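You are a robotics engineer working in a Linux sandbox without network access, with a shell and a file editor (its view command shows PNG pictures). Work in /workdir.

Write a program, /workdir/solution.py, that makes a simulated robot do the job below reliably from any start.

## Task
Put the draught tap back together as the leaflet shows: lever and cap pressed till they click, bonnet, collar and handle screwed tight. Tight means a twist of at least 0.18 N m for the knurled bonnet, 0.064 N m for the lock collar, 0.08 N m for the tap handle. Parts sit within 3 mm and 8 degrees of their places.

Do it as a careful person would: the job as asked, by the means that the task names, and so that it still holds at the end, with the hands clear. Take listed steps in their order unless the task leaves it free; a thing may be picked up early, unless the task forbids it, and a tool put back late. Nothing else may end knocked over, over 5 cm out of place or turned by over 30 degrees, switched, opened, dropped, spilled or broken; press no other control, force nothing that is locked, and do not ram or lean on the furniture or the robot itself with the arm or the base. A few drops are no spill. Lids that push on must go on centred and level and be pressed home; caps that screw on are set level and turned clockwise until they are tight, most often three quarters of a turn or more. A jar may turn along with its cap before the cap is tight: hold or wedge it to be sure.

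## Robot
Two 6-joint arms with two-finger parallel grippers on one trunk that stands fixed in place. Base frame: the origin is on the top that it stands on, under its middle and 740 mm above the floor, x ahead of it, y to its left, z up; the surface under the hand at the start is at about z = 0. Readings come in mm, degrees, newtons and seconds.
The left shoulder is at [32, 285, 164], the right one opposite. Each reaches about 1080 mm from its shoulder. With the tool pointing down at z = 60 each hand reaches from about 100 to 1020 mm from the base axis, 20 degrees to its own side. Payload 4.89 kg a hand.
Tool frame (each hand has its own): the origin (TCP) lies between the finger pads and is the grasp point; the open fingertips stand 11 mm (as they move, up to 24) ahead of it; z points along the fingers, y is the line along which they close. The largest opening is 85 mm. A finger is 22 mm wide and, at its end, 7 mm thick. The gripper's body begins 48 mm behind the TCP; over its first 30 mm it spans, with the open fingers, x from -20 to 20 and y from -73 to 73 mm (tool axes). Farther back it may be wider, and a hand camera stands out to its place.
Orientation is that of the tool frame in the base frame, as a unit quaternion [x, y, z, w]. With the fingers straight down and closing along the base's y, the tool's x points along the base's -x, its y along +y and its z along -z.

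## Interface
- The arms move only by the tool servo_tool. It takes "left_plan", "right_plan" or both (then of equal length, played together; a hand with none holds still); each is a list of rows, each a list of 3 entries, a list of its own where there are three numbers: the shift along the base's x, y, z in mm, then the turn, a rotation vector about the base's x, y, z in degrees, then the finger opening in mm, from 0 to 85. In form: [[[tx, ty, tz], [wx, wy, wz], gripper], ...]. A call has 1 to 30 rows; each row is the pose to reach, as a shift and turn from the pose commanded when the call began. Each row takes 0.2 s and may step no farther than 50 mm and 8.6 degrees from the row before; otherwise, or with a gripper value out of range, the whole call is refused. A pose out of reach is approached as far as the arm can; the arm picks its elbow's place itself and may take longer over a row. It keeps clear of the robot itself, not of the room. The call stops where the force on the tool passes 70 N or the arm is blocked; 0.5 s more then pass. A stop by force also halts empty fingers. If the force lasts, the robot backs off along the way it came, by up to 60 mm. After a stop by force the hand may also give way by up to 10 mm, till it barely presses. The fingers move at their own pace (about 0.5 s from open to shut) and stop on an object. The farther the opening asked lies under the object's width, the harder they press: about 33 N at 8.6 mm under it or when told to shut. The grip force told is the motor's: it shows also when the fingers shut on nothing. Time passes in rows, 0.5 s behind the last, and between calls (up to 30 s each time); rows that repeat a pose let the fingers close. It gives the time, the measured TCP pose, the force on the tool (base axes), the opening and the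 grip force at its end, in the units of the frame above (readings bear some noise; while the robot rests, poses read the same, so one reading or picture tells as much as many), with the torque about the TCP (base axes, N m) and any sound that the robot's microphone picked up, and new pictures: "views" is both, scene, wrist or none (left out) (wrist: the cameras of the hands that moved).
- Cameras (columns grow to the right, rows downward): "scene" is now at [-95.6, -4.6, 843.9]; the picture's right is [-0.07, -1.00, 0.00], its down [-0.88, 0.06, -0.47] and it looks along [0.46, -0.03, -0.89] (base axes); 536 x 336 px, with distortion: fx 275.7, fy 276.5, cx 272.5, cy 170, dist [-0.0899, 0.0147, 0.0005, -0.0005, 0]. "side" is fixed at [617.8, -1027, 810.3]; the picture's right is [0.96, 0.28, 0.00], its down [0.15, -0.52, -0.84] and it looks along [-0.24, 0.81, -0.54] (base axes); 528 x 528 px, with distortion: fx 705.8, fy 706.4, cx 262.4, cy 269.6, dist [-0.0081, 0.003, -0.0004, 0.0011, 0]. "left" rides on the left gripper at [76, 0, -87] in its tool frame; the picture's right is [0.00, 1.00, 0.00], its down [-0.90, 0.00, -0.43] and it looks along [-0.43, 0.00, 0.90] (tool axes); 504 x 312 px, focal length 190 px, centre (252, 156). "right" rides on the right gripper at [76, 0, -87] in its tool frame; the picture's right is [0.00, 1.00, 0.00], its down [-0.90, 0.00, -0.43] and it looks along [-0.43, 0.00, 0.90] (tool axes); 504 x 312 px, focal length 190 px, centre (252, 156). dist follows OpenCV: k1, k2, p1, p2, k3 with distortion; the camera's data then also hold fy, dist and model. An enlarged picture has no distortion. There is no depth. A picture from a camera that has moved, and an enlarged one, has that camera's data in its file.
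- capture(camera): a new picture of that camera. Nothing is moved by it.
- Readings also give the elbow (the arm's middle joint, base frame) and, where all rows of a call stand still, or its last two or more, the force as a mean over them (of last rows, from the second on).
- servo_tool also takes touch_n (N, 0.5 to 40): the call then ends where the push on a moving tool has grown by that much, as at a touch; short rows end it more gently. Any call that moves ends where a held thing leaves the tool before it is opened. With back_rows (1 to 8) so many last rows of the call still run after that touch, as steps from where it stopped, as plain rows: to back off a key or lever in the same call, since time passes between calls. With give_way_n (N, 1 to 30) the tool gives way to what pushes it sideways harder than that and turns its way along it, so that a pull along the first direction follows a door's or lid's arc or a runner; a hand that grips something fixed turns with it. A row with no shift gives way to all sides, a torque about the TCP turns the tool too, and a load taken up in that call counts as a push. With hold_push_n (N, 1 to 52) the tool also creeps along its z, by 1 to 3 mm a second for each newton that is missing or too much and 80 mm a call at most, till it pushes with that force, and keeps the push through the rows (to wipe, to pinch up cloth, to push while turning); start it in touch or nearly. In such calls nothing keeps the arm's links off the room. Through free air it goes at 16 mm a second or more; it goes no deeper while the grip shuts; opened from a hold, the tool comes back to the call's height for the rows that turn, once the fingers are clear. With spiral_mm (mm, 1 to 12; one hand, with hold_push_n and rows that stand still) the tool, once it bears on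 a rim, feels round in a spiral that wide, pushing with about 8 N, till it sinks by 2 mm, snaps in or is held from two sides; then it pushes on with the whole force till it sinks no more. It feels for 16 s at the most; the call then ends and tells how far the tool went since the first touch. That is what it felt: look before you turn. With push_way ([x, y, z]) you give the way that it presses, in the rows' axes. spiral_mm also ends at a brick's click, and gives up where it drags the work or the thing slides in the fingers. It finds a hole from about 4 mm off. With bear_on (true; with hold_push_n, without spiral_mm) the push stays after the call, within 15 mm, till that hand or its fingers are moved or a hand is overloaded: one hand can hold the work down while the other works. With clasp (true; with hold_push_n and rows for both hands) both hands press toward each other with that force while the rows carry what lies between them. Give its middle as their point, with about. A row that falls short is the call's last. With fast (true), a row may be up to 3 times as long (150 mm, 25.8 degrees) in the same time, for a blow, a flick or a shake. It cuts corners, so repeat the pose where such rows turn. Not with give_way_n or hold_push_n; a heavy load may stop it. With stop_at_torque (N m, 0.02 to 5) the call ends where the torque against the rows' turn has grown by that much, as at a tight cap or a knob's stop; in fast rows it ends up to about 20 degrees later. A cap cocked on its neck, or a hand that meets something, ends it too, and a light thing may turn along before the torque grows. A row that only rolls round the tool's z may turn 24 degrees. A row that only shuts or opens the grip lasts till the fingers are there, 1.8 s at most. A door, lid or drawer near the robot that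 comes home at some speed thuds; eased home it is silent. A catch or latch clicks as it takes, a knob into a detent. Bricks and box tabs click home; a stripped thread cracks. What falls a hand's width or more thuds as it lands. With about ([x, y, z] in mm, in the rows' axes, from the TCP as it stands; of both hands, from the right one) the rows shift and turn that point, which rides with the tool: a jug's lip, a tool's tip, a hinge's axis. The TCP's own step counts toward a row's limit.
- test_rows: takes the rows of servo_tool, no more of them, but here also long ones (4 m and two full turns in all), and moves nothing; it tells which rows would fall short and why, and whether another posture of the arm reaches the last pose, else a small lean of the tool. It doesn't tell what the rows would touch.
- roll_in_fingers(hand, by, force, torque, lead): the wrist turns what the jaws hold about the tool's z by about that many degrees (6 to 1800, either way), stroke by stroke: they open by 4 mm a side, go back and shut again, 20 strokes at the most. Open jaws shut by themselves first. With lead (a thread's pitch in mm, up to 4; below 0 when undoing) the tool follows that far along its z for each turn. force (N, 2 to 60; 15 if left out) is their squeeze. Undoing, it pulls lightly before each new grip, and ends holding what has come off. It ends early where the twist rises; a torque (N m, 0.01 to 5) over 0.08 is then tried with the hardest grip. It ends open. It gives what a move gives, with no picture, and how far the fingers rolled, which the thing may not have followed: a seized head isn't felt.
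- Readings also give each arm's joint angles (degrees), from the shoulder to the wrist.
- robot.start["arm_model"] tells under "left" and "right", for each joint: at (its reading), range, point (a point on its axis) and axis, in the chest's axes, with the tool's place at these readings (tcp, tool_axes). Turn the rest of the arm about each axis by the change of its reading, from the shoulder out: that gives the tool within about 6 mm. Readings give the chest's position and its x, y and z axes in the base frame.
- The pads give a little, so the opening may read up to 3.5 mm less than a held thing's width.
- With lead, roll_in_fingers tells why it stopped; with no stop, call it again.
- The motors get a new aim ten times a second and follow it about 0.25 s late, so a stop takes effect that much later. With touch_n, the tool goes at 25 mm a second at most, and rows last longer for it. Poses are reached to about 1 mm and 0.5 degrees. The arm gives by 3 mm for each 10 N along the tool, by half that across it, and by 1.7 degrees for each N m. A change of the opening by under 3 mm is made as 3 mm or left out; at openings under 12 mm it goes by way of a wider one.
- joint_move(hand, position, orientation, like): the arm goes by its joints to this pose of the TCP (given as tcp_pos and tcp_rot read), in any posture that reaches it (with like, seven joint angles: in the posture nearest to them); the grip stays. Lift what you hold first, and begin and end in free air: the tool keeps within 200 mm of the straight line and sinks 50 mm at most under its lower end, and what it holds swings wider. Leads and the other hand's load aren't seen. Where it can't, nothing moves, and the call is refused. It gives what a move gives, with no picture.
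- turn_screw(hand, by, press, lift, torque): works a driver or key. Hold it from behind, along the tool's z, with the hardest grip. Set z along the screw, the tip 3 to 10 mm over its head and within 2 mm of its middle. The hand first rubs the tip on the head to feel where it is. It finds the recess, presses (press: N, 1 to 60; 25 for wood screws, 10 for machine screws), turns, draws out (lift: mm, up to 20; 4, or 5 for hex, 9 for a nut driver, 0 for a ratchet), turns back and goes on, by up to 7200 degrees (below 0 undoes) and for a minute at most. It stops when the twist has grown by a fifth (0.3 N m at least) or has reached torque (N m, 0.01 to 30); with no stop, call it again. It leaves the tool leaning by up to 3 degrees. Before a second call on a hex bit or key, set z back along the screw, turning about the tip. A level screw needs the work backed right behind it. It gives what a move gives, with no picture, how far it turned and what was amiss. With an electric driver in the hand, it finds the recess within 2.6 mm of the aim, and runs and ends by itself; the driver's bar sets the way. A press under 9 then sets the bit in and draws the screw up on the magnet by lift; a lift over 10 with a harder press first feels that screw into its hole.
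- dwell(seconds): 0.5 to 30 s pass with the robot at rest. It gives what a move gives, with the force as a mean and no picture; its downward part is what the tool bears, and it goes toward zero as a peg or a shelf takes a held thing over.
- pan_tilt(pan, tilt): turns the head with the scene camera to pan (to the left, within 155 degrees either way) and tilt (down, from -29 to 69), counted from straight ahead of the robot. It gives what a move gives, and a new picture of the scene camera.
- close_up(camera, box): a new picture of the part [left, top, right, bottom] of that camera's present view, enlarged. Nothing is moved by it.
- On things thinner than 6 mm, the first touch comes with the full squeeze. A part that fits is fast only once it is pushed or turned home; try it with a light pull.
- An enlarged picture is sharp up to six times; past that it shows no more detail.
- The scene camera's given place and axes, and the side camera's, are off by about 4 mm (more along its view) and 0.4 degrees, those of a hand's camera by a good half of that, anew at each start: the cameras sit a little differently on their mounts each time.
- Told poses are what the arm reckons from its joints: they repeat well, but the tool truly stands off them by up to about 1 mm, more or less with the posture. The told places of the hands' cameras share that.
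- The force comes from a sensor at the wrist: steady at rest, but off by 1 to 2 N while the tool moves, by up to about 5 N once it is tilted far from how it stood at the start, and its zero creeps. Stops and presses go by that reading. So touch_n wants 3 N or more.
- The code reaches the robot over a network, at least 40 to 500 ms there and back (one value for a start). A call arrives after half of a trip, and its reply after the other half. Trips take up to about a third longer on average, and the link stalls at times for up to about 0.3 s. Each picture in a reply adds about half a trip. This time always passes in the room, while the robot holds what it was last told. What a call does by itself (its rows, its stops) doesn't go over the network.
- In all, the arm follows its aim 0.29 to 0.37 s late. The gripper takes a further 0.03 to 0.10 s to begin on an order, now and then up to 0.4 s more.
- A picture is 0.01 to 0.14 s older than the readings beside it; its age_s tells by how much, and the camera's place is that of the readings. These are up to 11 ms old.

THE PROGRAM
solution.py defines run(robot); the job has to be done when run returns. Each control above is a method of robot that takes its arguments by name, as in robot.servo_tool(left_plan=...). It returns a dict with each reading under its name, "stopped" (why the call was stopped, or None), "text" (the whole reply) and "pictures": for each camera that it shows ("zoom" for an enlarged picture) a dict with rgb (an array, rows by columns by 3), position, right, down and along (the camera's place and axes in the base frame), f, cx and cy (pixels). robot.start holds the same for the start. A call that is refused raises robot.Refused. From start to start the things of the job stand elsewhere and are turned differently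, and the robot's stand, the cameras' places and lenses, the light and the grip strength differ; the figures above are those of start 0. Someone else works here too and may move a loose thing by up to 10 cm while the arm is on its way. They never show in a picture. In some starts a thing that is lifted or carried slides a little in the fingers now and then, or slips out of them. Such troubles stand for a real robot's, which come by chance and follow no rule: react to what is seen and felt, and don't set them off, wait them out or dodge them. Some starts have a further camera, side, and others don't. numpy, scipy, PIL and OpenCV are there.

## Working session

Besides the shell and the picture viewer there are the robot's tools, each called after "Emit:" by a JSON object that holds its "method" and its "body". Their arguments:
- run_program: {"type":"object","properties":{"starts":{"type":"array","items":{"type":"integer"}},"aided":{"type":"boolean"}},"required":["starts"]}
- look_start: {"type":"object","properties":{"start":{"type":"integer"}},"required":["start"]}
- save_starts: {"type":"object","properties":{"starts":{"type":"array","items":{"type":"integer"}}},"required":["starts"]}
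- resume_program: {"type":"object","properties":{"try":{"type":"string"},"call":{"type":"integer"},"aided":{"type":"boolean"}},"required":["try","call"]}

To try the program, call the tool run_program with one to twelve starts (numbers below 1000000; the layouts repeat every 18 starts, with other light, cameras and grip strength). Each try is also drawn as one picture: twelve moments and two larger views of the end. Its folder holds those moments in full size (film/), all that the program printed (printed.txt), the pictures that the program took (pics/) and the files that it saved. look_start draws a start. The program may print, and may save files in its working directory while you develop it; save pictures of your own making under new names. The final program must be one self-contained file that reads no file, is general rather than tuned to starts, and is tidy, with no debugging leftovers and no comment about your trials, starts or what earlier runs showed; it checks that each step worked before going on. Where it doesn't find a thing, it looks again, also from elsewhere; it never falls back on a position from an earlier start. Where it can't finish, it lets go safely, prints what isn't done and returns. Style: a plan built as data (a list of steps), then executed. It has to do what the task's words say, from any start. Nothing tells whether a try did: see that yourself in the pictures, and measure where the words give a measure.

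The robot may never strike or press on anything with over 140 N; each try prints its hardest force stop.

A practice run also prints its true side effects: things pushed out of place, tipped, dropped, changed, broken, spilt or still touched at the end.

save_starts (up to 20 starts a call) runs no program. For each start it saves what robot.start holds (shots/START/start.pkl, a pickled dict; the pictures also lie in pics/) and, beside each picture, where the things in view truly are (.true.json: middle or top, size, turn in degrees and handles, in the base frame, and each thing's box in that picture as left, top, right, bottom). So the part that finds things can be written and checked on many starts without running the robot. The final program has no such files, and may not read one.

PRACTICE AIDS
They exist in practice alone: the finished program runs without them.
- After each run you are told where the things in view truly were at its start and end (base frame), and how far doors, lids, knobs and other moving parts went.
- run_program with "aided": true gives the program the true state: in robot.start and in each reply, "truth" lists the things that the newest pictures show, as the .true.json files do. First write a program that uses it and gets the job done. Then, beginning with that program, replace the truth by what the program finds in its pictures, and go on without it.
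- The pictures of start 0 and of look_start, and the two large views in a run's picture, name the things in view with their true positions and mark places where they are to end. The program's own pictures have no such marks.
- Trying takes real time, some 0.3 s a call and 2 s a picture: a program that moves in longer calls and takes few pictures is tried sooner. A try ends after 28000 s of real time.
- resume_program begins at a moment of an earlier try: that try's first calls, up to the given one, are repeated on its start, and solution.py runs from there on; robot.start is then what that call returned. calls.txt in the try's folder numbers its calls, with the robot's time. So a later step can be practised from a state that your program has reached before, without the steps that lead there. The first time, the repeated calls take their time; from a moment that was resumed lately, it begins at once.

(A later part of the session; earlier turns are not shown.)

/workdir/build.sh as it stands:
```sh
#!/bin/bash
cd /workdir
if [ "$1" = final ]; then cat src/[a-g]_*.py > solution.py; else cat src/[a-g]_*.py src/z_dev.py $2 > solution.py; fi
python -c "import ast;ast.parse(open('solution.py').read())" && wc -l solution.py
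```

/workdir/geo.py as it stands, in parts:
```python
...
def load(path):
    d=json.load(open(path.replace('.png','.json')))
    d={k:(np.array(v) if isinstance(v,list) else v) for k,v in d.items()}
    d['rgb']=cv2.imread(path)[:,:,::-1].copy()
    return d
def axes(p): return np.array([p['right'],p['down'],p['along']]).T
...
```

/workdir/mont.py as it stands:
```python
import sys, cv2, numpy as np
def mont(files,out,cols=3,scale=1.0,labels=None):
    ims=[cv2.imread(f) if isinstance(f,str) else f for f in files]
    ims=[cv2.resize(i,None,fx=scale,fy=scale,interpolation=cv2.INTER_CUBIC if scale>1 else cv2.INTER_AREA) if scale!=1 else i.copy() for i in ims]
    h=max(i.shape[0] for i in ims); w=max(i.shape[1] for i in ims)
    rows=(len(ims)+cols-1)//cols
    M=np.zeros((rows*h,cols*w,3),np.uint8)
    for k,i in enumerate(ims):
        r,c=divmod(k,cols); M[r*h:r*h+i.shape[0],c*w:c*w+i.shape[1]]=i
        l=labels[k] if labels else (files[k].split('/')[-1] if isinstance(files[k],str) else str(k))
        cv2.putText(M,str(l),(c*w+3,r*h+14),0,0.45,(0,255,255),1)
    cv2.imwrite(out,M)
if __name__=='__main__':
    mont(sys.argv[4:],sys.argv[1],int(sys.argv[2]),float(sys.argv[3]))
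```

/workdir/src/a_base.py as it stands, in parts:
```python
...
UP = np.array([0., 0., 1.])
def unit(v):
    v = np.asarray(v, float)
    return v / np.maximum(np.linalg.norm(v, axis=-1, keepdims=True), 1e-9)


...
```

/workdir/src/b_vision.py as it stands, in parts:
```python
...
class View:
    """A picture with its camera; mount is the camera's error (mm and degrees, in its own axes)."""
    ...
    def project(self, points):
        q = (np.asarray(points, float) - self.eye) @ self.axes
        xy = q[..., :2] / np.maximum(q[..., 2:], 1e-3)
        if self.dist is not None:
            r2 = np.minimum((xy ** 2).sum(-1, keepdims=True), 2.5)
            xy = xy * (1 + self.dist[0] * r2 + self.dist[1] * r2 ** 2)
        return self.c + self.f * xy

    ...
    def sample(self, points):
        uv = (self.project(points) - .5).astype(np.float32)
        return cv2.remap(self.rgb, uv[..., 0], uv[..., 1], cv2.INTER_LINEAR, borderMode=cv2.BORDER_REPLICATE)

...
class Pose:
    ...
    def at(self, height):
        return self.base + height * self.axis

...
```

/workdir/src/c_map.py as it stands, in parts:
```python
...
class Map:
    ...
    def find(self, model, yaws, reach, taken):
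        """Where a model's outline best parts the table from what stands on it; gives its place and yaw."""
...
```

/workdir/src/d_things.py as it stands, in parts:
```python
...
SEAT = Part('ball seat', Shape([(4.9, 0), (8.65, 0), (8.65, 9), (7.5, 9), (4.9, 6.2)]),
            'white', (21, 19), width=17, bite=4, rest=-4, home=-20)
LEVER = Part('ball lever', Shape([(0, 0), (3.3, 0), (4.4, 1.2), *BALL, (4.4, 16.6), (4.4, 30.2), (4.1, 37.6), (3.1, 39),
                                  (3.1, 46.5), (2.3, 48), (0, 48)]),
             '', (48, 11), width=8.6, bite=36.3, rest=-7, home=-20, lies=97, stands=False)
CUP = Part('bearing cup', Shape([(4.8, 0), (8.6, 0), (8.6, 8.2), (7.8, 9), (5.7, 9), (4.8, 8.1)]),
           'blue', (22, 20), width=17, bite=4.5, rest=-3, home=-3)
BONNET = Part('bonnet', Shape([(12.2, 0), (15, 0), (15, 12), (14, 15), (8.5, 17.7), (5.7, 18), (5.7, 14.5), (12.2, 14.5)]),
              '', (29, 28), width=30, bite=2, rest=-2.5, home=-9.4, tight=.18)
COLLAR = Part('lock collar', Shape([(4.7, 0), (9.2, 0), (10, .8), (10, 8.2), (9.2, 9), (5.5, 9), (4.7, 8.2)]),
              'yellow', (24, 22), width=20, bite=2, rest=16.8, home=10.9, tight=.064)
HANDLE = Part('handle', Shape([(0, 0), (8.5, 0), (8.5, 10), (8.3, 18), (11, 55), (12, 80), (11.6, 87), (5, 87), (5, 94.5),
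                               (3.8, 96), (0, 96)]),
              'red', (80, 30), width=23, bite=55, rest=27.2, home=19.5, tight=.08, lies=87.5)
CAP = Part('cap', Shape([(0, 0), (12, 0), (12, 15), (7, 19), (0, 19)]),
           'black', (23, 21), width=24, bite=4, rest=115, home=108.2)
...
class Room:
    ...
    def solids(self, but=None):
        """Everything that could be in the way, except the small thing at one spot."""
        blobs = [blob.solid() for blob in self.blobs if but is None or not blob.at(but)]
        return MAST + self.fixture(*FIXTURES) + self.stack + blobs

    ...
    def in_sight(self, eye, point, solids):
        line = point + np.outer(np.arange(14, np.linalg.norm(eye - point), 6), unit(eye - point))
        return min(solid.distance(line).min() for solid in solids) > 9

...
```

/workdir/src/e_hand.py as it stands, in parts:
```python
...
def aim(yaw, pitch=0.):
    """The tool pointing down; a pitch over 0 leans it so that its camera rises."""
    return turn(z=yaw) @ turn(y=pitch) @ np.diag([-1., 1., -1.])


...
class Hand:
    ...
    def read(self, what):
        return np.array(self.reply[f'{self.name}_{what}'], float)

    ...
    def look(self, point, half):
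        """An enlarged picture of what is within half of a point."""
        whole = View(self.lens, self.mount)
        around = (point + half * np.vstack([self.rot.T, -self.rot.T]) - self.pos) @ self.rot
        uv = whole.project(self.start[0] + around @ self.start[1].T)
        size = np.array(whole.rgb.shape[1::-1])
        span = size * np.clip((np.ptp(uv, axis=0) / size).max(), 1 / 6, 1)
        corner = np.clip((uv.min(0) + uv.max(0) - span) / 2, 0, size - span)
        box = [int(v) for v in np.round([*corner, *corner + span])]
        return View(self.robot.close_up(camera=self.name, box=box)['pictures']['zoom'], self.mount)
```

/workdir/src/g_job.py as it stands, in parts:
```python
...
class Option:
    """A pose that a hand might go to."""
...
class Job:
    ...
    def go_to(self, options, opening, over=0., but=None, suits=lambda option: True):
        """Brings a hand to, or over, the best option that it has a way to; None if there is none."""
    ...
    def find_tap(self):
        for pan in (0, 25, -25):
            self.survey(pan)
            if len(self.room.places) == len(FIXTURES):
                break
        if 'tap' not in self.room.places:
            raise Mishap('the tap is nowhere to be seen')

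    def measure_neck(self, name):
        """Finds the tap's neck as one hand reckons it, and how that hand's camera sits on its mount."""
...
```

```bash
cd /workdir; wc -l src/*; head -32 runs/023_start18/printed.txt | cut -c1-220; cat > ov.py <<'E'
import sys,glob
from mont import mont
d=sorted(glob.glob('runs/*'+sys.argv[1]))[-1]; f=sorted(glob.glob(d+'/o[0-9]*.png'),key=lambda s:int(s.split('/o')[-1].split('_')[0]))
f=eval('f['+(sys.argv[2] if len(sys.argv)>2 else ':')+']')
mont(f,'v/a.png',min(len(f),int(sys.argv[3]) if len(sys.argv)>3 else 7),float(sys.argv[4]) if len(sys.argv)>4 else 1)
E
python ov.py start18 :10 5 1.4
```

```text
   64 src/a_base.py
  191 src/b_vision.py
  115 src/c_map.py
  114 src/d_things.py
  186 src/e_hand.py
   54 src/f_sight.py
  460 src/g_job.py
   65 src/z_dev.py
 1249 total
[9 t7] survey {'leaflet': (array([520.5,  86.5]), np.float64(-6.0)), 'tap': (array([314.5, -31.5]), np.float64(0.0)), 'board': (array([ 492.5, -237.5]), np.float64(128.0))} 8
Done: find the tap.
[31 t48] neck left [325.94 -29.53 118.8 ] mount [-0.68  1.02 -1.4  -0.07 -0.29  0.24]
Done: measure the neck with the left hand.
[54 t83] neck right [325.3  -30.12 119.1 ] mount [-0.67  1.01 -1.8  -0.43  0.3  -0.29]
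Done: measure the neck with the right hand.
[57 t86] pick_out ball seat [163.09  25.1    0.  ] 28 mid [162.03  24.53   7.7 ] slant 1.3 yaw -6 score 0.63
[60 t89] pin_down mid [161.89  24.44   5.19] slant 1.4 yaw -6 score 0.55
[64 t96] took right yaw 195 lean 1 [-0.32 -0.   28.01] F [-0.2 -0.1 -0.1] Tz -0.01 w 17.2 gf 23.7
[67 t98] in_fingers shift [-0.42  0.1   1.26] lean 0.1 score 0.59
[71 t105] set on -4.88 (rest -4.0) off [0.16 0.33] F [-1.  -0.3  3.2] Tz 0.00 w 17.2 gf 23.3
[76 t110] on_tap 1.44 score 0.55 off [-0.06  0.24] slant 2.5
Done: drop in the ball seat.
[79 t113] pick_out ball lever [ 349.77 -131.74    0.  ] 28 mid [ 352.64 -132.17    5.2 ] slant 97.1 yaw 7 score 0.54
[82 t117] pin_down mid [ 352.94 -132.18    7.47] slant 96.1 yaw 7 score 0.40
[86 t124] took right yaw 187 lean 111 [-37.74   0.     8.97] F [-0.9 -0.8 -0.6] Tz 0.01 w 8.4 gf 24.3
[91 t133] put down [ 389.5 -325.3   58.2]
[94 t135] pick_out ball lever [ 380.28 -319.92    0.  ] 28 mid [ 379.86 -319.44    4.83] slant 97.1 yaw -30 score 0.53
[98 t145] pin_down mid [ 379.72 -319.51    2.72] slant 97.4 yaw -29 score 0.35
ball lever: the fingers met something on their way down to the ball lever; trying again
[105 t157] pick_out ball lever [ 379.86 -319.44    0.  ] 28 mid [ 379.83 -319.35    5.32] slant 97.0 yaw -30 score 0.52
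[109 t164] pin_down mid [ 379.68 -319.57    2.86] slant 95.9 yaw -30 score 0.33
ball lever: the fingers met something on their way down to the ball lever; trying again
[116 t176] pick_out ball lever [ 379.83 -319.35    0.  ] 28 mid [ 379.57 -319.47    5.25] slant 97.0 yaw -30 score 0.50
[120 t184] pin_down mid [ 379.51 -319.6     3.05] slant 95.5 yaw -30 score 0.37
ball lever: the fingers met something on their way down to the ball lever; trying again
[127 t196] pick_out ball lever [ 379.57 -319.47    0.  ] 28 mid [ 379.52 -319.75    5.24] slant 97.1 yaw -30 score 0.50
[131 t203] pin_down mid [ 379.59 -319.74    3.19] slant 95.2 yaw -30 score 0.32
ball lever: the fingers met something on their way down to the ball lever; trying again
[138 t215] pick_out ball lever [ 379.52 -319.75    0.  ] 28 mid [ 379.79 -319.27    5.06] slant 97.0 yaw -30 score 0.51
[142 t223] pin_down mid [ 379.63 -319.47    2.76] slant 96.1 yaw -29 score 0.33
ball lever: the fingers met something on their way down to the ball lever; trying again
```

View /workdir/v/a.png

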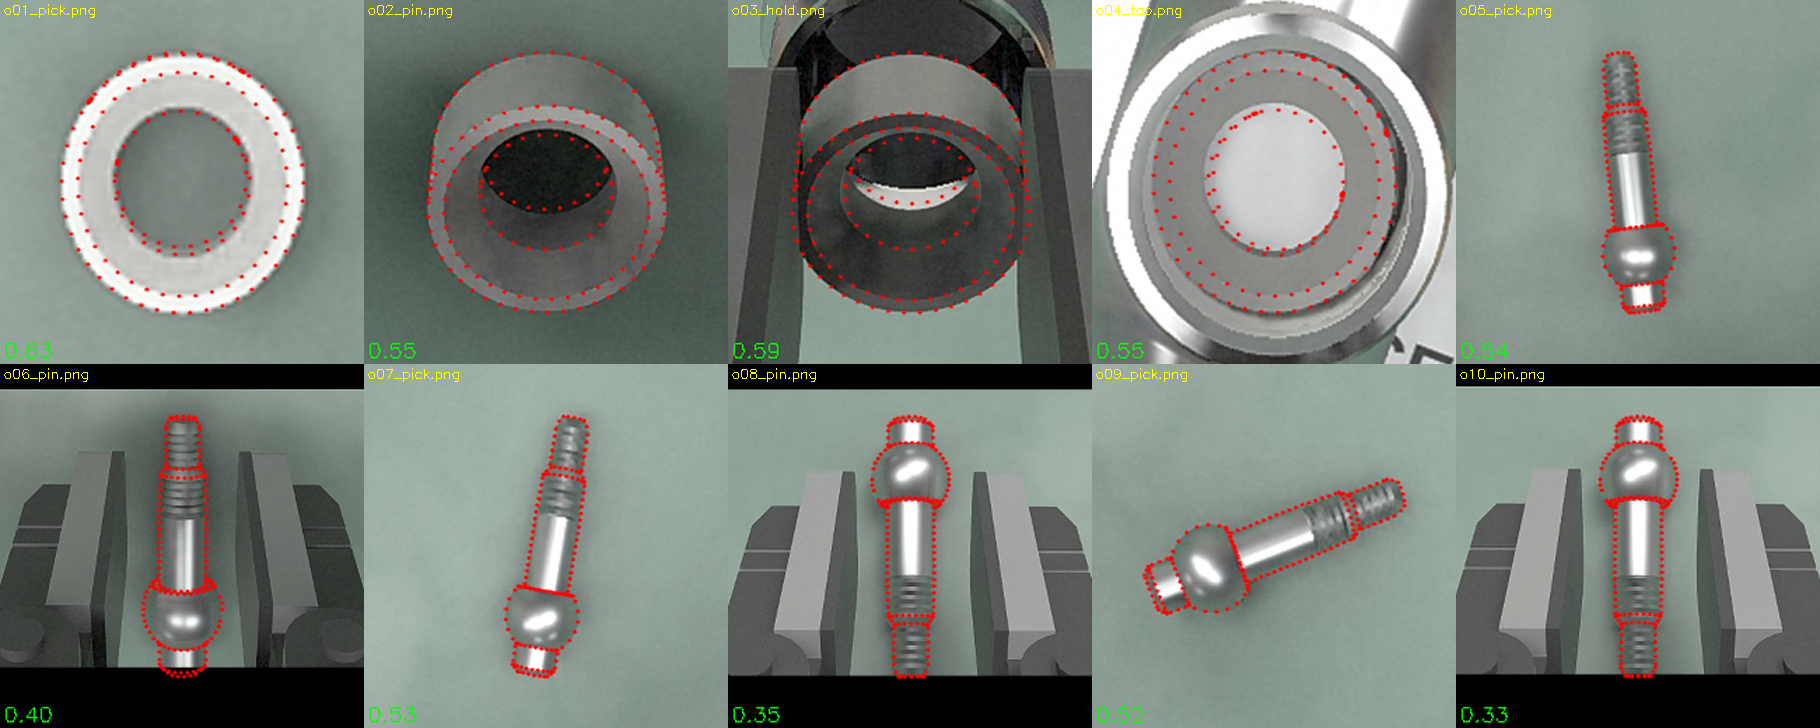

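```bash
cd /workdir; python - <<'E'
s=open('src/e_hand.py').read()
s=s.replace('''        around = (point + half * np.vstack([self.rot.T, -self.rot.T]) - self.pos) @ self.rot
        uv = whole.project(self.start[0] + around @ self.start[1].T)
''','''        point = self.start[0] + self.start[1] @ ((point - self.pos) @ self.rot)
        right, down = whole.axes[:, 0], unit(np.cross(point - whole.eye, whole.axes[:, 0]))
        uv = whole.project(point + half * np.array([right, -right, down, -down]))
''')
open('src/e_hand.py','w').write(s)
E
cat > x_shapes.py <<'E'

def _run(robot):
    import pickle
    job=Job(robot); job.find_tap(); job.measure_neck('right'); hand=job.hand; data={}
    for part in (SEAT,CUP,COLLAR,BONNET,CAP,HANDLE,LEVER):
        job.hands={'right':hand}
        v,pose=job.find(part); mid=pose.at(part.middle); views=[v.pic]; used=[]
        for pitch in (0,0,0,-35,-35):
            opts=[]
            for yaw in range(0,360,20):
              for d in (0,30,70):
                rot=aim(yaw,pitch); pos=mid-rot[:,2]*(42+part.middle+d)
                hid=not job.room.in_sight(pos+rot@hand.camera,mid,job.room.solids(mid))
                opts.append(Option(d*2+500*hid+300*sum(np.cos(np.radians(yaw-u))>.3 for u,p in used if p==pitch),hand,pos,rot)); opts[-1].yaw=yaw
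            o=job.go_to(opts,50)
            if o: used.append((o.yaw,pitch)); views.append(hand.look(mid,5+max(part.middle,14)).pic)
        data[part.name]=(pose.base,pose.axis,views)
    pickle.dump((hand.mount,data),open('shapes.pkl','wb'))
E
./build.sh dev x_shapes.py
```

```text
1268 solution.py
```

Emit:
{"method": "run_program", "body": {"starts": [26], "aided": true}}

```text
start 26: the program ran to its end; ended at 217 s after 167 calls; force stops 0; side effects: none; picture: runs/024_start26/film.png
truly, at the start (base frame, mm): ball seat middle [470.0, -96.0, 5.0], turned 111.0 degrees; bearing cup middle [480.0, -21.0, 5.0], turned 117.0 degrees; ball lever middle [197.0, -58.0, 6.0], turned -90.0 degrees; knurled bonnet middle [332.0, -120.0, 9.0], turned 11.0 degrees; lock collar middle [235.0, 28.0, 5.0], turned 13.0 degrees; tap handle middle [392.0, -276.0, 58.0], turned -123.0 degrees; handle cap middle [312.0, -256.0, 10.0], turned -100.0 degrees; tap leaflet middle [613.0, 58.0, 133.0], turned -90.0 degrees; drying board middle [411.0, -247.0, 14.0], turned -123.0 degrees
truly, at the end (base frame, mm): ball seat middle [470.0, -96.0, 5.0], turned 111.0 degrees; bearing cup middle [480.0, -21.0, 5.0], turned 117.0 degrees; ball lever middle [197.0, -58.0, 6.0], turned -90.0 degrees; knurled bonnet middle [332.0, -120.0, 9.0], turned 11.0 degrees; lock collar middle [235.0, 28.0, 5.0], turned 13.0 degrees; tap handle middle [392.0, -276.0, 58.0], turned -123.0 degrees; handle cap middle [312.0, -256.0, 10.0], turned -100.0 degrees; drying board middle [411.0, -247.0, 14.0], turned -123.0 degrees
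[9 t8] survey {'leaflet': (array([516.5,  52.5]), np.float64(0.0)), 'tap': (array([318.5, -35.5]), np.float64(0.0)), 'board': (array([ 404.5, -253.5]), np.float64(57.0))} 7
[30 t40] neck right [325.11 -30.69 118.5 ] mount [-0.31  1.63 -3.25  0.02  0.05  0.21]
[33 t43] pick_out ball seat [467.64 -95.46   0.  ] 28 mid [469.53 -96.69   6.82] slant 0.5 yaw -23 score 0.64
[52 t68] pick_out bearing cup [477.3  -20.91   0.  ] 28 mid [480.09 -21.79   6.46] slant 0.4 yaw 52 score 0.59
[71 t94] pick_out lock collar [234.45  28.86   0.  ] 28 mid [235.62  27.15   4.59] slant 1.0 yaw 99 score 0.76
[90 t122] pick_out bonnet [ 334.19 -119.94    0.  ] 28 mid [ 331.61 -120.84    8.24] slant 0.7 yaw -82 score 0.46
[104 t139]    ! test_rows right hand would fall short: row 3, 4, 5, 6, 7, 8, 9 (row 3: the arm would meet the robot's body; short by 4.0 mm and 8.0 degrees; another posture of the arm reaches the last pose)
[111 t150] pick_out cap [ 311.95 -256.88    0.  ] 28 mid [ 311.26 -257.07    5.01] slant 0.5 yaw 68 score 0.69
[121 t161]    ! test_rows right hand would fall short: row 5, 6, 7, 8, 9 (row 5: the arm would meet the robot's body; short by 5.0 mm and 11.0 degrees; another posture of the arm reaches the last pose)
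[130 t173] pick_out handle [ 399.75 -281.1    10.  ] 28 mid [ 390.36 -277.64   57.09] slant 1.6 yaw 25 score 0.57
[143 t187]    ! test_rows right hand would fall short: row 3, 4, 5, 6, 7, 8, 9 (row 3: the arm would meet the robot's body; short by 13.0 mm and 16.0 degrees; another posture of the arm reaches the last pose)
[149 t196] pick_out ball lever [199.61 -55.86   0.  ] 28 mid [196.91 -59.14   4.62] slant 97.0 yaw -157 score 0.46
[159 t207]    ! test_rows right hand would fall short: row 9, 10 (row 9: the arm would meet the robot's body; short by 12.0 mm and 1.0 degrees; no clear posture reaches the last pose from here; it does with the tool turned by [2.0, -12.0, -9.0] degrees about the base axes)
[160 t207]    ! test_rows right hand would fall short: row 9, 10 (row 9: the arm would meet the robot's body; short by 15.0 mm and 0.0 degrees; no clear posture reaches the last pose from here; it does with the tool turned by [2.0, -12.0, -9.0] degrees about the base axes)
[164 t211]    ! test_rows right hand would fall short: row 5, 6, 7, 8, 9, 10 (row 5: the arm would meet the robot's body; short by 8.0 mm and 14.0 degrees; another posture of the arm reaches the last pose)
[167 t216] real 206 s, cpu 9 s
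```

```bash
cd /workdir; cat > t8.py <<'E'
import pickle,sys
for f in 'a_base b_vision c_map d_things'.split(): exec(open(f'src/{f}.py').read())
from mont import mont
np.set_printoptions(precision=2,suppress=True)
mount,data=pickle.load(open('runs/024_start26/shapes.pkl','rb'))
ims=[]
for part in (SEAT,CUP,COLLAR,BONNET,CAP,HANDLE,LEVER):
    base,axis,pics=data[part.name]
    for k in (0,1,4,5):
        v=View(pics[min(k,len(pics)-1)],mount); mid=base+axis*part.middle
        n=unit(v.eye-mid); r=unit(np.cross(UP,n)); u=np.cross(n,r); half=max(part.middle,part.shape.radius)*1.25
        t=np.linspace(-half,half,280); G=mid+t[None,:,None]*r-t[:,None,None]*u
        ims.append((255*(v.sample(G)[:,:,::-1]/255.)**.6).astype(np.uint8))
mont([ims[j*4+i] for i in range(4) for j in range(7)],'v/a.png',7,1)
E
python t8.py
```

```text
(no output)
```

View /workdir/v/a.png

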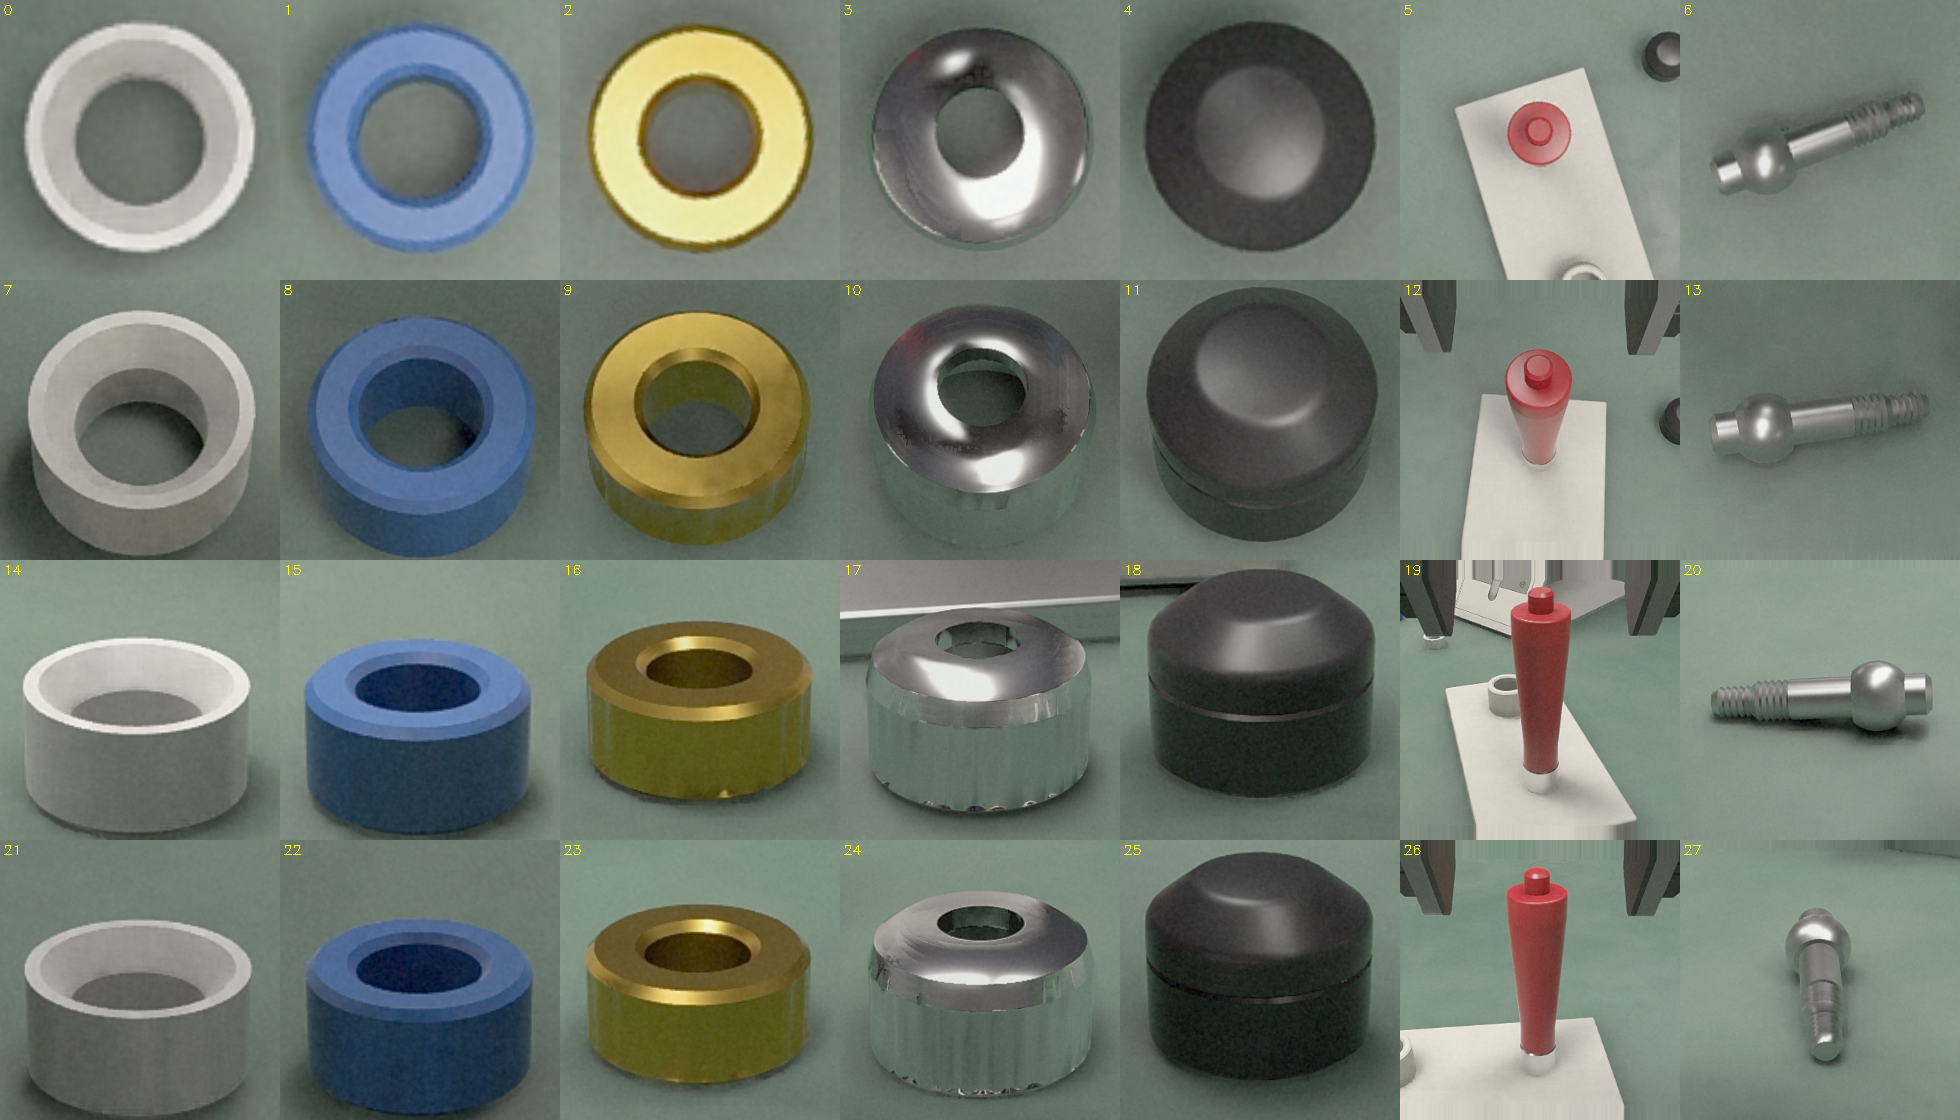

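```bash
cd /workdir && ls && ls runs | tail -20 && cat build.sh && wc -l src/* && cat src/a_base.py src/b_vision.py
```

```text
build.sh
dbg.py
geo.py
h.py
last.py
lib0.py
main.py
mont.py
ov.py
pics
runs
shapes.py
shots
solution.py
src
start0
t1.py
t2.py
t3.py
t4.py
t5.py
t6.py
t7.py
t8.py
v
vis0.py
x_shapes.py
021_start18
021_start19
021_start20
021_start21
021_start22
021_start23
021_start24
021_start25
021_start26
022_start27
022_start28
022_start29
022_start30
022_start31
022_start32
022_start33
022_start34
022_start35
023_start18
024_start26
#!/bin/bash
cd /workdir
if [ "$1" = final ]; then cat src/[a-g]_*.py > solution.py; else cat src/[a-g]_*.py src/z_dev.py $2 > solution.py; fi
python -c "import ast;ast.parse(open('solution.py').read())" && wc -l solution.py
   64 src/a_base.py
  191 src/b_vision.py
  115 src/c_map.py
  114 src/d_things.py
  187 src/e_hand.py
   54 src/f_sight.py
  460 src/g_job.py
   65 src/z_dev.py
 1250 total
"""Puts a draught tap back together: seat, lever, cup, bonnet, collar, handle and cap, in the leaflet's order.

Lengths are in mm, angles in degrees, forces in N and torques in N m, all in the robot's base frame.
"""
from dataclasses import dataclass
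from itertools import product

import cv2
import numpy as np
from scipy.ndimage import gaussian_filter1d
from scipy.optimize import least_squares
from scipy.spatial.transform import Rotation as Rot

# ---------------------------------------------------------------- geometry

UP = np.array([0., 0., 1.])


def unit(v):
    v = np.asarray(v, float)
    return v / np.maximum(np.linalg.norm(v, axis=-1, keepdims=True), 1e-9)


def across(axis):
    """Two unit vectors square to an axis and to each other."""
    a = unit(np.cross(axis, np.eye(3)[np.argmin(np.abs(axis))]))
    return a, np.cross(axis, a)


def turn(x=0., y=0., z=0.):
    """The matrix of a rotation vector."""
    return Rot.from_rotvec([x, y, z], degrees=True).as_matrix()


def slant(axis):
    """The angle of a direction from the upright."""
    return np.degrees(np.arccos(np.clip(axis[2], -1, 1)))


def bearing(v):
    return np.degrees(np.arctan2(v[1], v[0]))


class Solid:
    """A block, swollen sideways by a radius; with no width and no depth it is a cylinder."""

    def __init__(self, middle, half, radius=0., axes=np.eye(3)):
        self.middle, self.half, self.radius, self.axes = np.array(middle, float), np.array(half, float), radius, axes

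    def placed(self, origin, yaw):
        return Solid(origin + turn(z=yaw) @ self.middle, self.half, self.radius, turn(z=yaw) @ self.axes)

    def distance(self, points):
        q = np.abs((points - self.middle) @ self.axes) - self.half
        side = np.hypot(np.maximum(q[..., 0], 0), np.maximum(q[..., 1], 0)) - self.radius
        side += np.minimum(np.maximum(q[..., 0], q[..., 1]), 0)
        return np.hypot(np.maximum(side, 0), np.maximum(q[..., 2], 0)) + np.minimum(np.maximum(side, q[..., 2]), 0)

    def corners(self):
        ring = [turn(z=a)[0] * self.radius for a in range(0, 360, 30)]
        local = [np.multiply(signs, self.half) + r for signs in product((-1, 1), repeat=3) for r in ring]
        return self.middle + np.array(local) @ self.axes.T


# ---------------------------------------------------------------- vision

FAIR, GOOD = .22, .38   # how well a shape's edges must fit a picture


class View:
    """A picture with its camera; mount is the camera's error (mm and degrees, in its own axes)."""

    def __init__(self, pic, mount=np.zeros(6)):
        self.pic, self.rgb, self.dist = pic, np.ascontiguousarray(pic['rgb']), pic.get('dist')
        told = np.array([pic['right'], pic['down'], pic['along']], float).T
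        self.eye = np.array(pic['position'], float) + told @ mount[:3]
        self.axes = told @ Rot.from_rotvec(mount[3:], degrees=True).as_matrix()
        self.f = np.array([pic['f'], pic.get('fy', pic['f'])], float)
        self.c = np.array([pic['cx'], pic['cy']], float)

    def project(self, points):
        q = (np.asarray(points, float) - self.eye) @ self.axes
        xy = q[..., :2] / np.maximum(q[..., 2:], 1e-3)
        if self.dist is not None:
            r2 = np.minimum((xy ** 2).sum(-1, keepdims=True), 2.5)
            xy = xy * (1 + self.dist[0] * r2 + self.dist[1] * r2 ** 2)
        return self.c + self.f * xy

    def sees(self, points, margin=2):
        uv = self.project(points)
        return ((uv > margin) & (uv < np.array(self.rgb.shape[1::-1]) - margin)).all(-1)

    def sample(self, points):
        uv = (self.project(points) - .5).astype(np.float32)
        return cv2.remap(self.rgb, uv[..., 0], uv[..., 1], cv2.INTER_LINEAR, borderMode=cv2.BORDER_REPLICATE)

    def onto(self, points, origin, normal=UP):
        """Where the lines of sight through the points meet a plane."""
        d = np.asarray(points, float) - self.eye
        return self.eye + d * (((origin - self.eye) @ normal) / (d @ normal))[..., None]


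class Shape:
    """A turned part, given by its closed outline of (radius, height), anticlockwise."""

    def __init__(self, outline, faint=()):
        self.p = np.array(outline, float)
        self.step = np.roll(self.p, -1, 0) - self.p
        self.normal = unit(self.step[:, ::-1] * [1, -1])
        self.sharp = (self.normal * np.roll(self.normal, 1, 0)).sum(1) < .88
        self.sharp[list(faint)] = False
        self.radius, self.low, self.height = self.p[:, 0].max(), self.p[:, 1].min(), self.p[:, 1].max()
        solid = np.zeros((int((self.height - self.low) * 10) + 9, int(self.radius * 10) + 5), np.uint8)
        cv2.fillPoly(solid, [np.round((self.p - [0, self.low - .4]) * 10).astype(np.int32)], 1)
        self.solid = cv2.erode(solid, np.ones((3, 3), np.uint8)) > 0

    def edges(self, base, axis, eye, gap=.6):
        """Points and tangents of the creases and outlines that show from the eye."""
        frame = np.array([*across(axis), axis])
        e = frame @ (eye - base)
        far, toward = np.hypot(e[0], e[1]) + 1e-6, np.arctan2(e[1], e[0])
        offset = self.normal[:, 1] * (e[2] - self.p[:, 1]) - self.normal[:, 0] * self.p[:, 0]
        points, tangents = [], []
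        for i, (r, z) in enumerate(self.p):
            t = np.linspace(0, 2 * np.pi, int(2 * np.pi * r / gap), endpoint=False)
            front = [self.normal[k, 0] * far * np.cos(t - toward) + offset[k] > 0 for k in (i - 1, i)]
            t = t[(front[0] != front[1]) | (self.sharp[i] & front[0])]
            points.append(np.c_[r * np.cos(t), r * np.sin(t), z + 0 * t])
            tangents.append(np.c_[-np.sin(t), np.cos(t), 0 * t])
            if r + self.step[i, 0] / 2 > .5 and abs(offset[i]) < abs(self.normal[i, 0]) * far:
                n = max(1, int(np.linalg.norm(self.step[i]) / gap))
                line = self.p[i] + np.outer((np.arange(n) + .5) / n, self.step[i])
                for t in toward + np.arccos(-offset[i] / (self.normal[i, 0] * far)) * np.array([1, -1]):
                    side = np.array([[np.cos(t), np.sin(t), 0], [0, 0, 1]])
                    points.append(line @ side)
                    tangents.append(np.tile(unit(self.step[i]) @ side, (n, 1)))
        points, tangents = np.vstack(points), np.vstack(tangents)
        ray = points[:, None] + unit(e - points)[:, None] * np.arange(.5, 45, .7)[:, None]
        col = np.minimum(np.hypot(ray[..., 0], ray[..., 1]) * 10 + .5, self.solid.shape[1] - 1).astype(int)
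        row = np.clip((ray[..., 2] - self.low + .45) * 10, 0, self.solid.shape[0] - 1).astype(int)
        shown = ~self.solid[row, col].any(1)
        return base + points[shown] @ frame, tangents[shown] @ frame


class Patch:
    """The edge directions in a picture round a point, on a plane that faces the camera."""

    def __init__(self, view, centre, half, res):
        self.view, self.centre, self.res, self.n = view, np.asarray(centre, float), res, int(half / res)
        self.normal = unit(view.eye - centre)
        self.basis = np.array(across(self.normal))
        ticks = np.arange(-self.n, self.n + 1) * res
        grid = self.centre + np.stack(np.meshgrid(ticks, ticks), -1) @ self.basis
        pixel = np.linalg.norm(view.eye - centre) / view.f[0]
        blur = max(res, .7 * pixel)
        log = cv2.GaussianBlur(np.log(view.sample(grid).astype(np.float32) + 12), (0, 0), blur / res)
        gx, gy = cv2.Sobel(log, -1, 1, 0) * (blur / res / 8), cv2.Sobel(log, -1, 0, 1) * (blur / res / 8)
        size = np.sqrt((gx * gx + gy * gy).mean(2)) + 1e-6
        weight = view.sees(grid) / (size * (size + .04))
        self.field = ((gy * gy - gx * gx).mean(2) * weight, -2 * (gx * gy).mean(2) * weight)

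    def flat(self, points):
        return (self.view.onto(points, self.centre, self.normal) - self.centre) @ self.basis.T / self.res

    def match(self, points, tangents, anchor, reach):
        """Slides model edges over the patch; gives the best score and where the anchor then shows."""
        at = self.flat(points)
        d = self.flat(points + .1 * tangents) - at
        twice, at = 2 * np.arctan2(d[:, 1], d[:, 0]), at - self.flat(anchor)
        m = int(np.abs(at).max()) + 2
        cell, part = np.floor(at).astype(int) + m, at - np.floor(at)
        score = 0
        for field, value in zip(self.field, (np.cos(twice), np.sin(twice))):
            kernel = np.zeros((2 * m + 1, 2 * m + 1), np.float32)
            for dx, dy in np.ndindex(2, 2):
                share = np.abs((1 - dx - part[:, 0]) * (1 - dy - part[:, 1]))
                np.add.at(kernel, (cell[:, 1] + dy, cell[:, 0] + dx), share * value / len(at))
            score = score + cv2.filter2D(field.astype(np.float32), -1, kernel, borderType=cv2.BORDER_CONSTANT)
        k = min(self.n, int(reach / self.res))
        score = score[self.n - k:self.n + k + 1, self.n - k:self.n + k + 1]
        y, x = np.unravel_index(score.argmax(), score.shape)
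        return float(score[y, x]), self.centre + (np.array([x, y]) - k) * self.res @ self.basis


def snap(view, points, tangents, reach):
    """The picture's nearest edge beside each model point: its place, the way across it and its weight."""
    normals = unit(np.cross(tangents, view.eye - points))
    blur = max(.08, .7 * np.linalg.norm(view.eye - points[0]) / view.f[0])
    s = np.arange(-reach - 3 * blur, reach + 3 * blur, .03)
    line = points[:, None] + normals[:, None] * s[:, None]
    log = sum(np.log(view.sample(line + tangents[:, None] * t).astype(np.float32) + 12) for t in (-.25, 0, .25)) / 3
    slope = np.linalg.norm(gaussian_filter1d(log, blur / .03, axis=1, order=1), axis=2) * blur / .03
    strength = slope / (slope + .06) * ((slope >= np.roll(slope, 1, 1)) & (slope > np.roll(slope, -1, 1)))
    best = (strength * np.exp(-(s / reach) ** 2) * (np.abs(s) < reach)).argmax(1)
    each = np.arange(len(points))
    return line[each, best], normals, strength[each, best] * view.sees(points)


@dataclass
class Pose:
    """A turned part's place: the middle of its base, and its axis from there."""
    base: np.ndarray
    axis: np.ndarray
    score: float = 0.

    def at(self, height):
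        return self.base + height * self.axis

    def out_of(self, pos, rot):
        return Pose(pos + rot @ self.base, rot @ self.axis, self.score)

    def into(self, pos, rot):
        return Pose((self.base - pos) @ rot, self.axis @ rot, self.score)


def match(view, shape, poses, reach, res):
    """Slides each pose across the view to where it fits best; gives them back, best first."""
    middle = (shape.low + shape.height) / 2
    half = reach + np.hypot(shape.radius, shape.height - middle) + 3
    patch, found = Patch(view, poses[0].at(middle), half, res), []
    for pose in poses:
        anchor = pose.at(middle)
        score, seen = patch.match(*shape.edges(pose.base, pose.axis, view.eye), anchor, reach)
        found.append(Pose(pose.base + view.onto(seen, anchor) - anchor, pose.axis, score))
    return sorted(found, key=lambda pose: -pose.score)


def refine(views, shape, pose, spread, frame=np.eye(3)):
    """Fits a pose to the views' edges; spread tells how far it may shift along and turn about the frame's axes."""
    middle, x = (shape.low + shape.height) / 2, np.zeros(6)

    def changed(y):
        axis = turn(*frame @ y[3:]) @ pose.axis
        return pose.at(middle) + frame @ y[:3] - middle * axis, axis

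    for reach in (.8, .5, .3):
        base, axis = changed(x)
        edges = [shape.edges(base, axis, view.eye) for view in views]
        seen = [(points, *snap(view, points, tangents, reach)) for view, (points, tangents) in zip(views, edges)]
        points, found, normals, weight = (np.concatenate(a) for a in zip(*seen))

        def miss(y):
            b, a = changed(y)
            return ((b + Rot.from_rotvec(np.cross(axis, a)).apply(points - base) - found) * normals).sum(1)

        x = least_squares(lambda y: np.r_[miss(y) * weight / .15, 3 * y / spread], x, loss='soft_l1').x
    return Pose(*changed(x), float((weight * np.exp(-(miss(x) / .2) ** 2)).mean()))


def meeting(eyes, points):
    """The point nearest to the lines of sight from the eyes through the points."""
    sideways = [np.eye(3) - np.outer(d, d) for d in unit(np.subtract(points, eyes))]
    return np.linalg.solve(sum(sideways), sum(m @ eye for m, eye in zip(sideways, eyes)))
```

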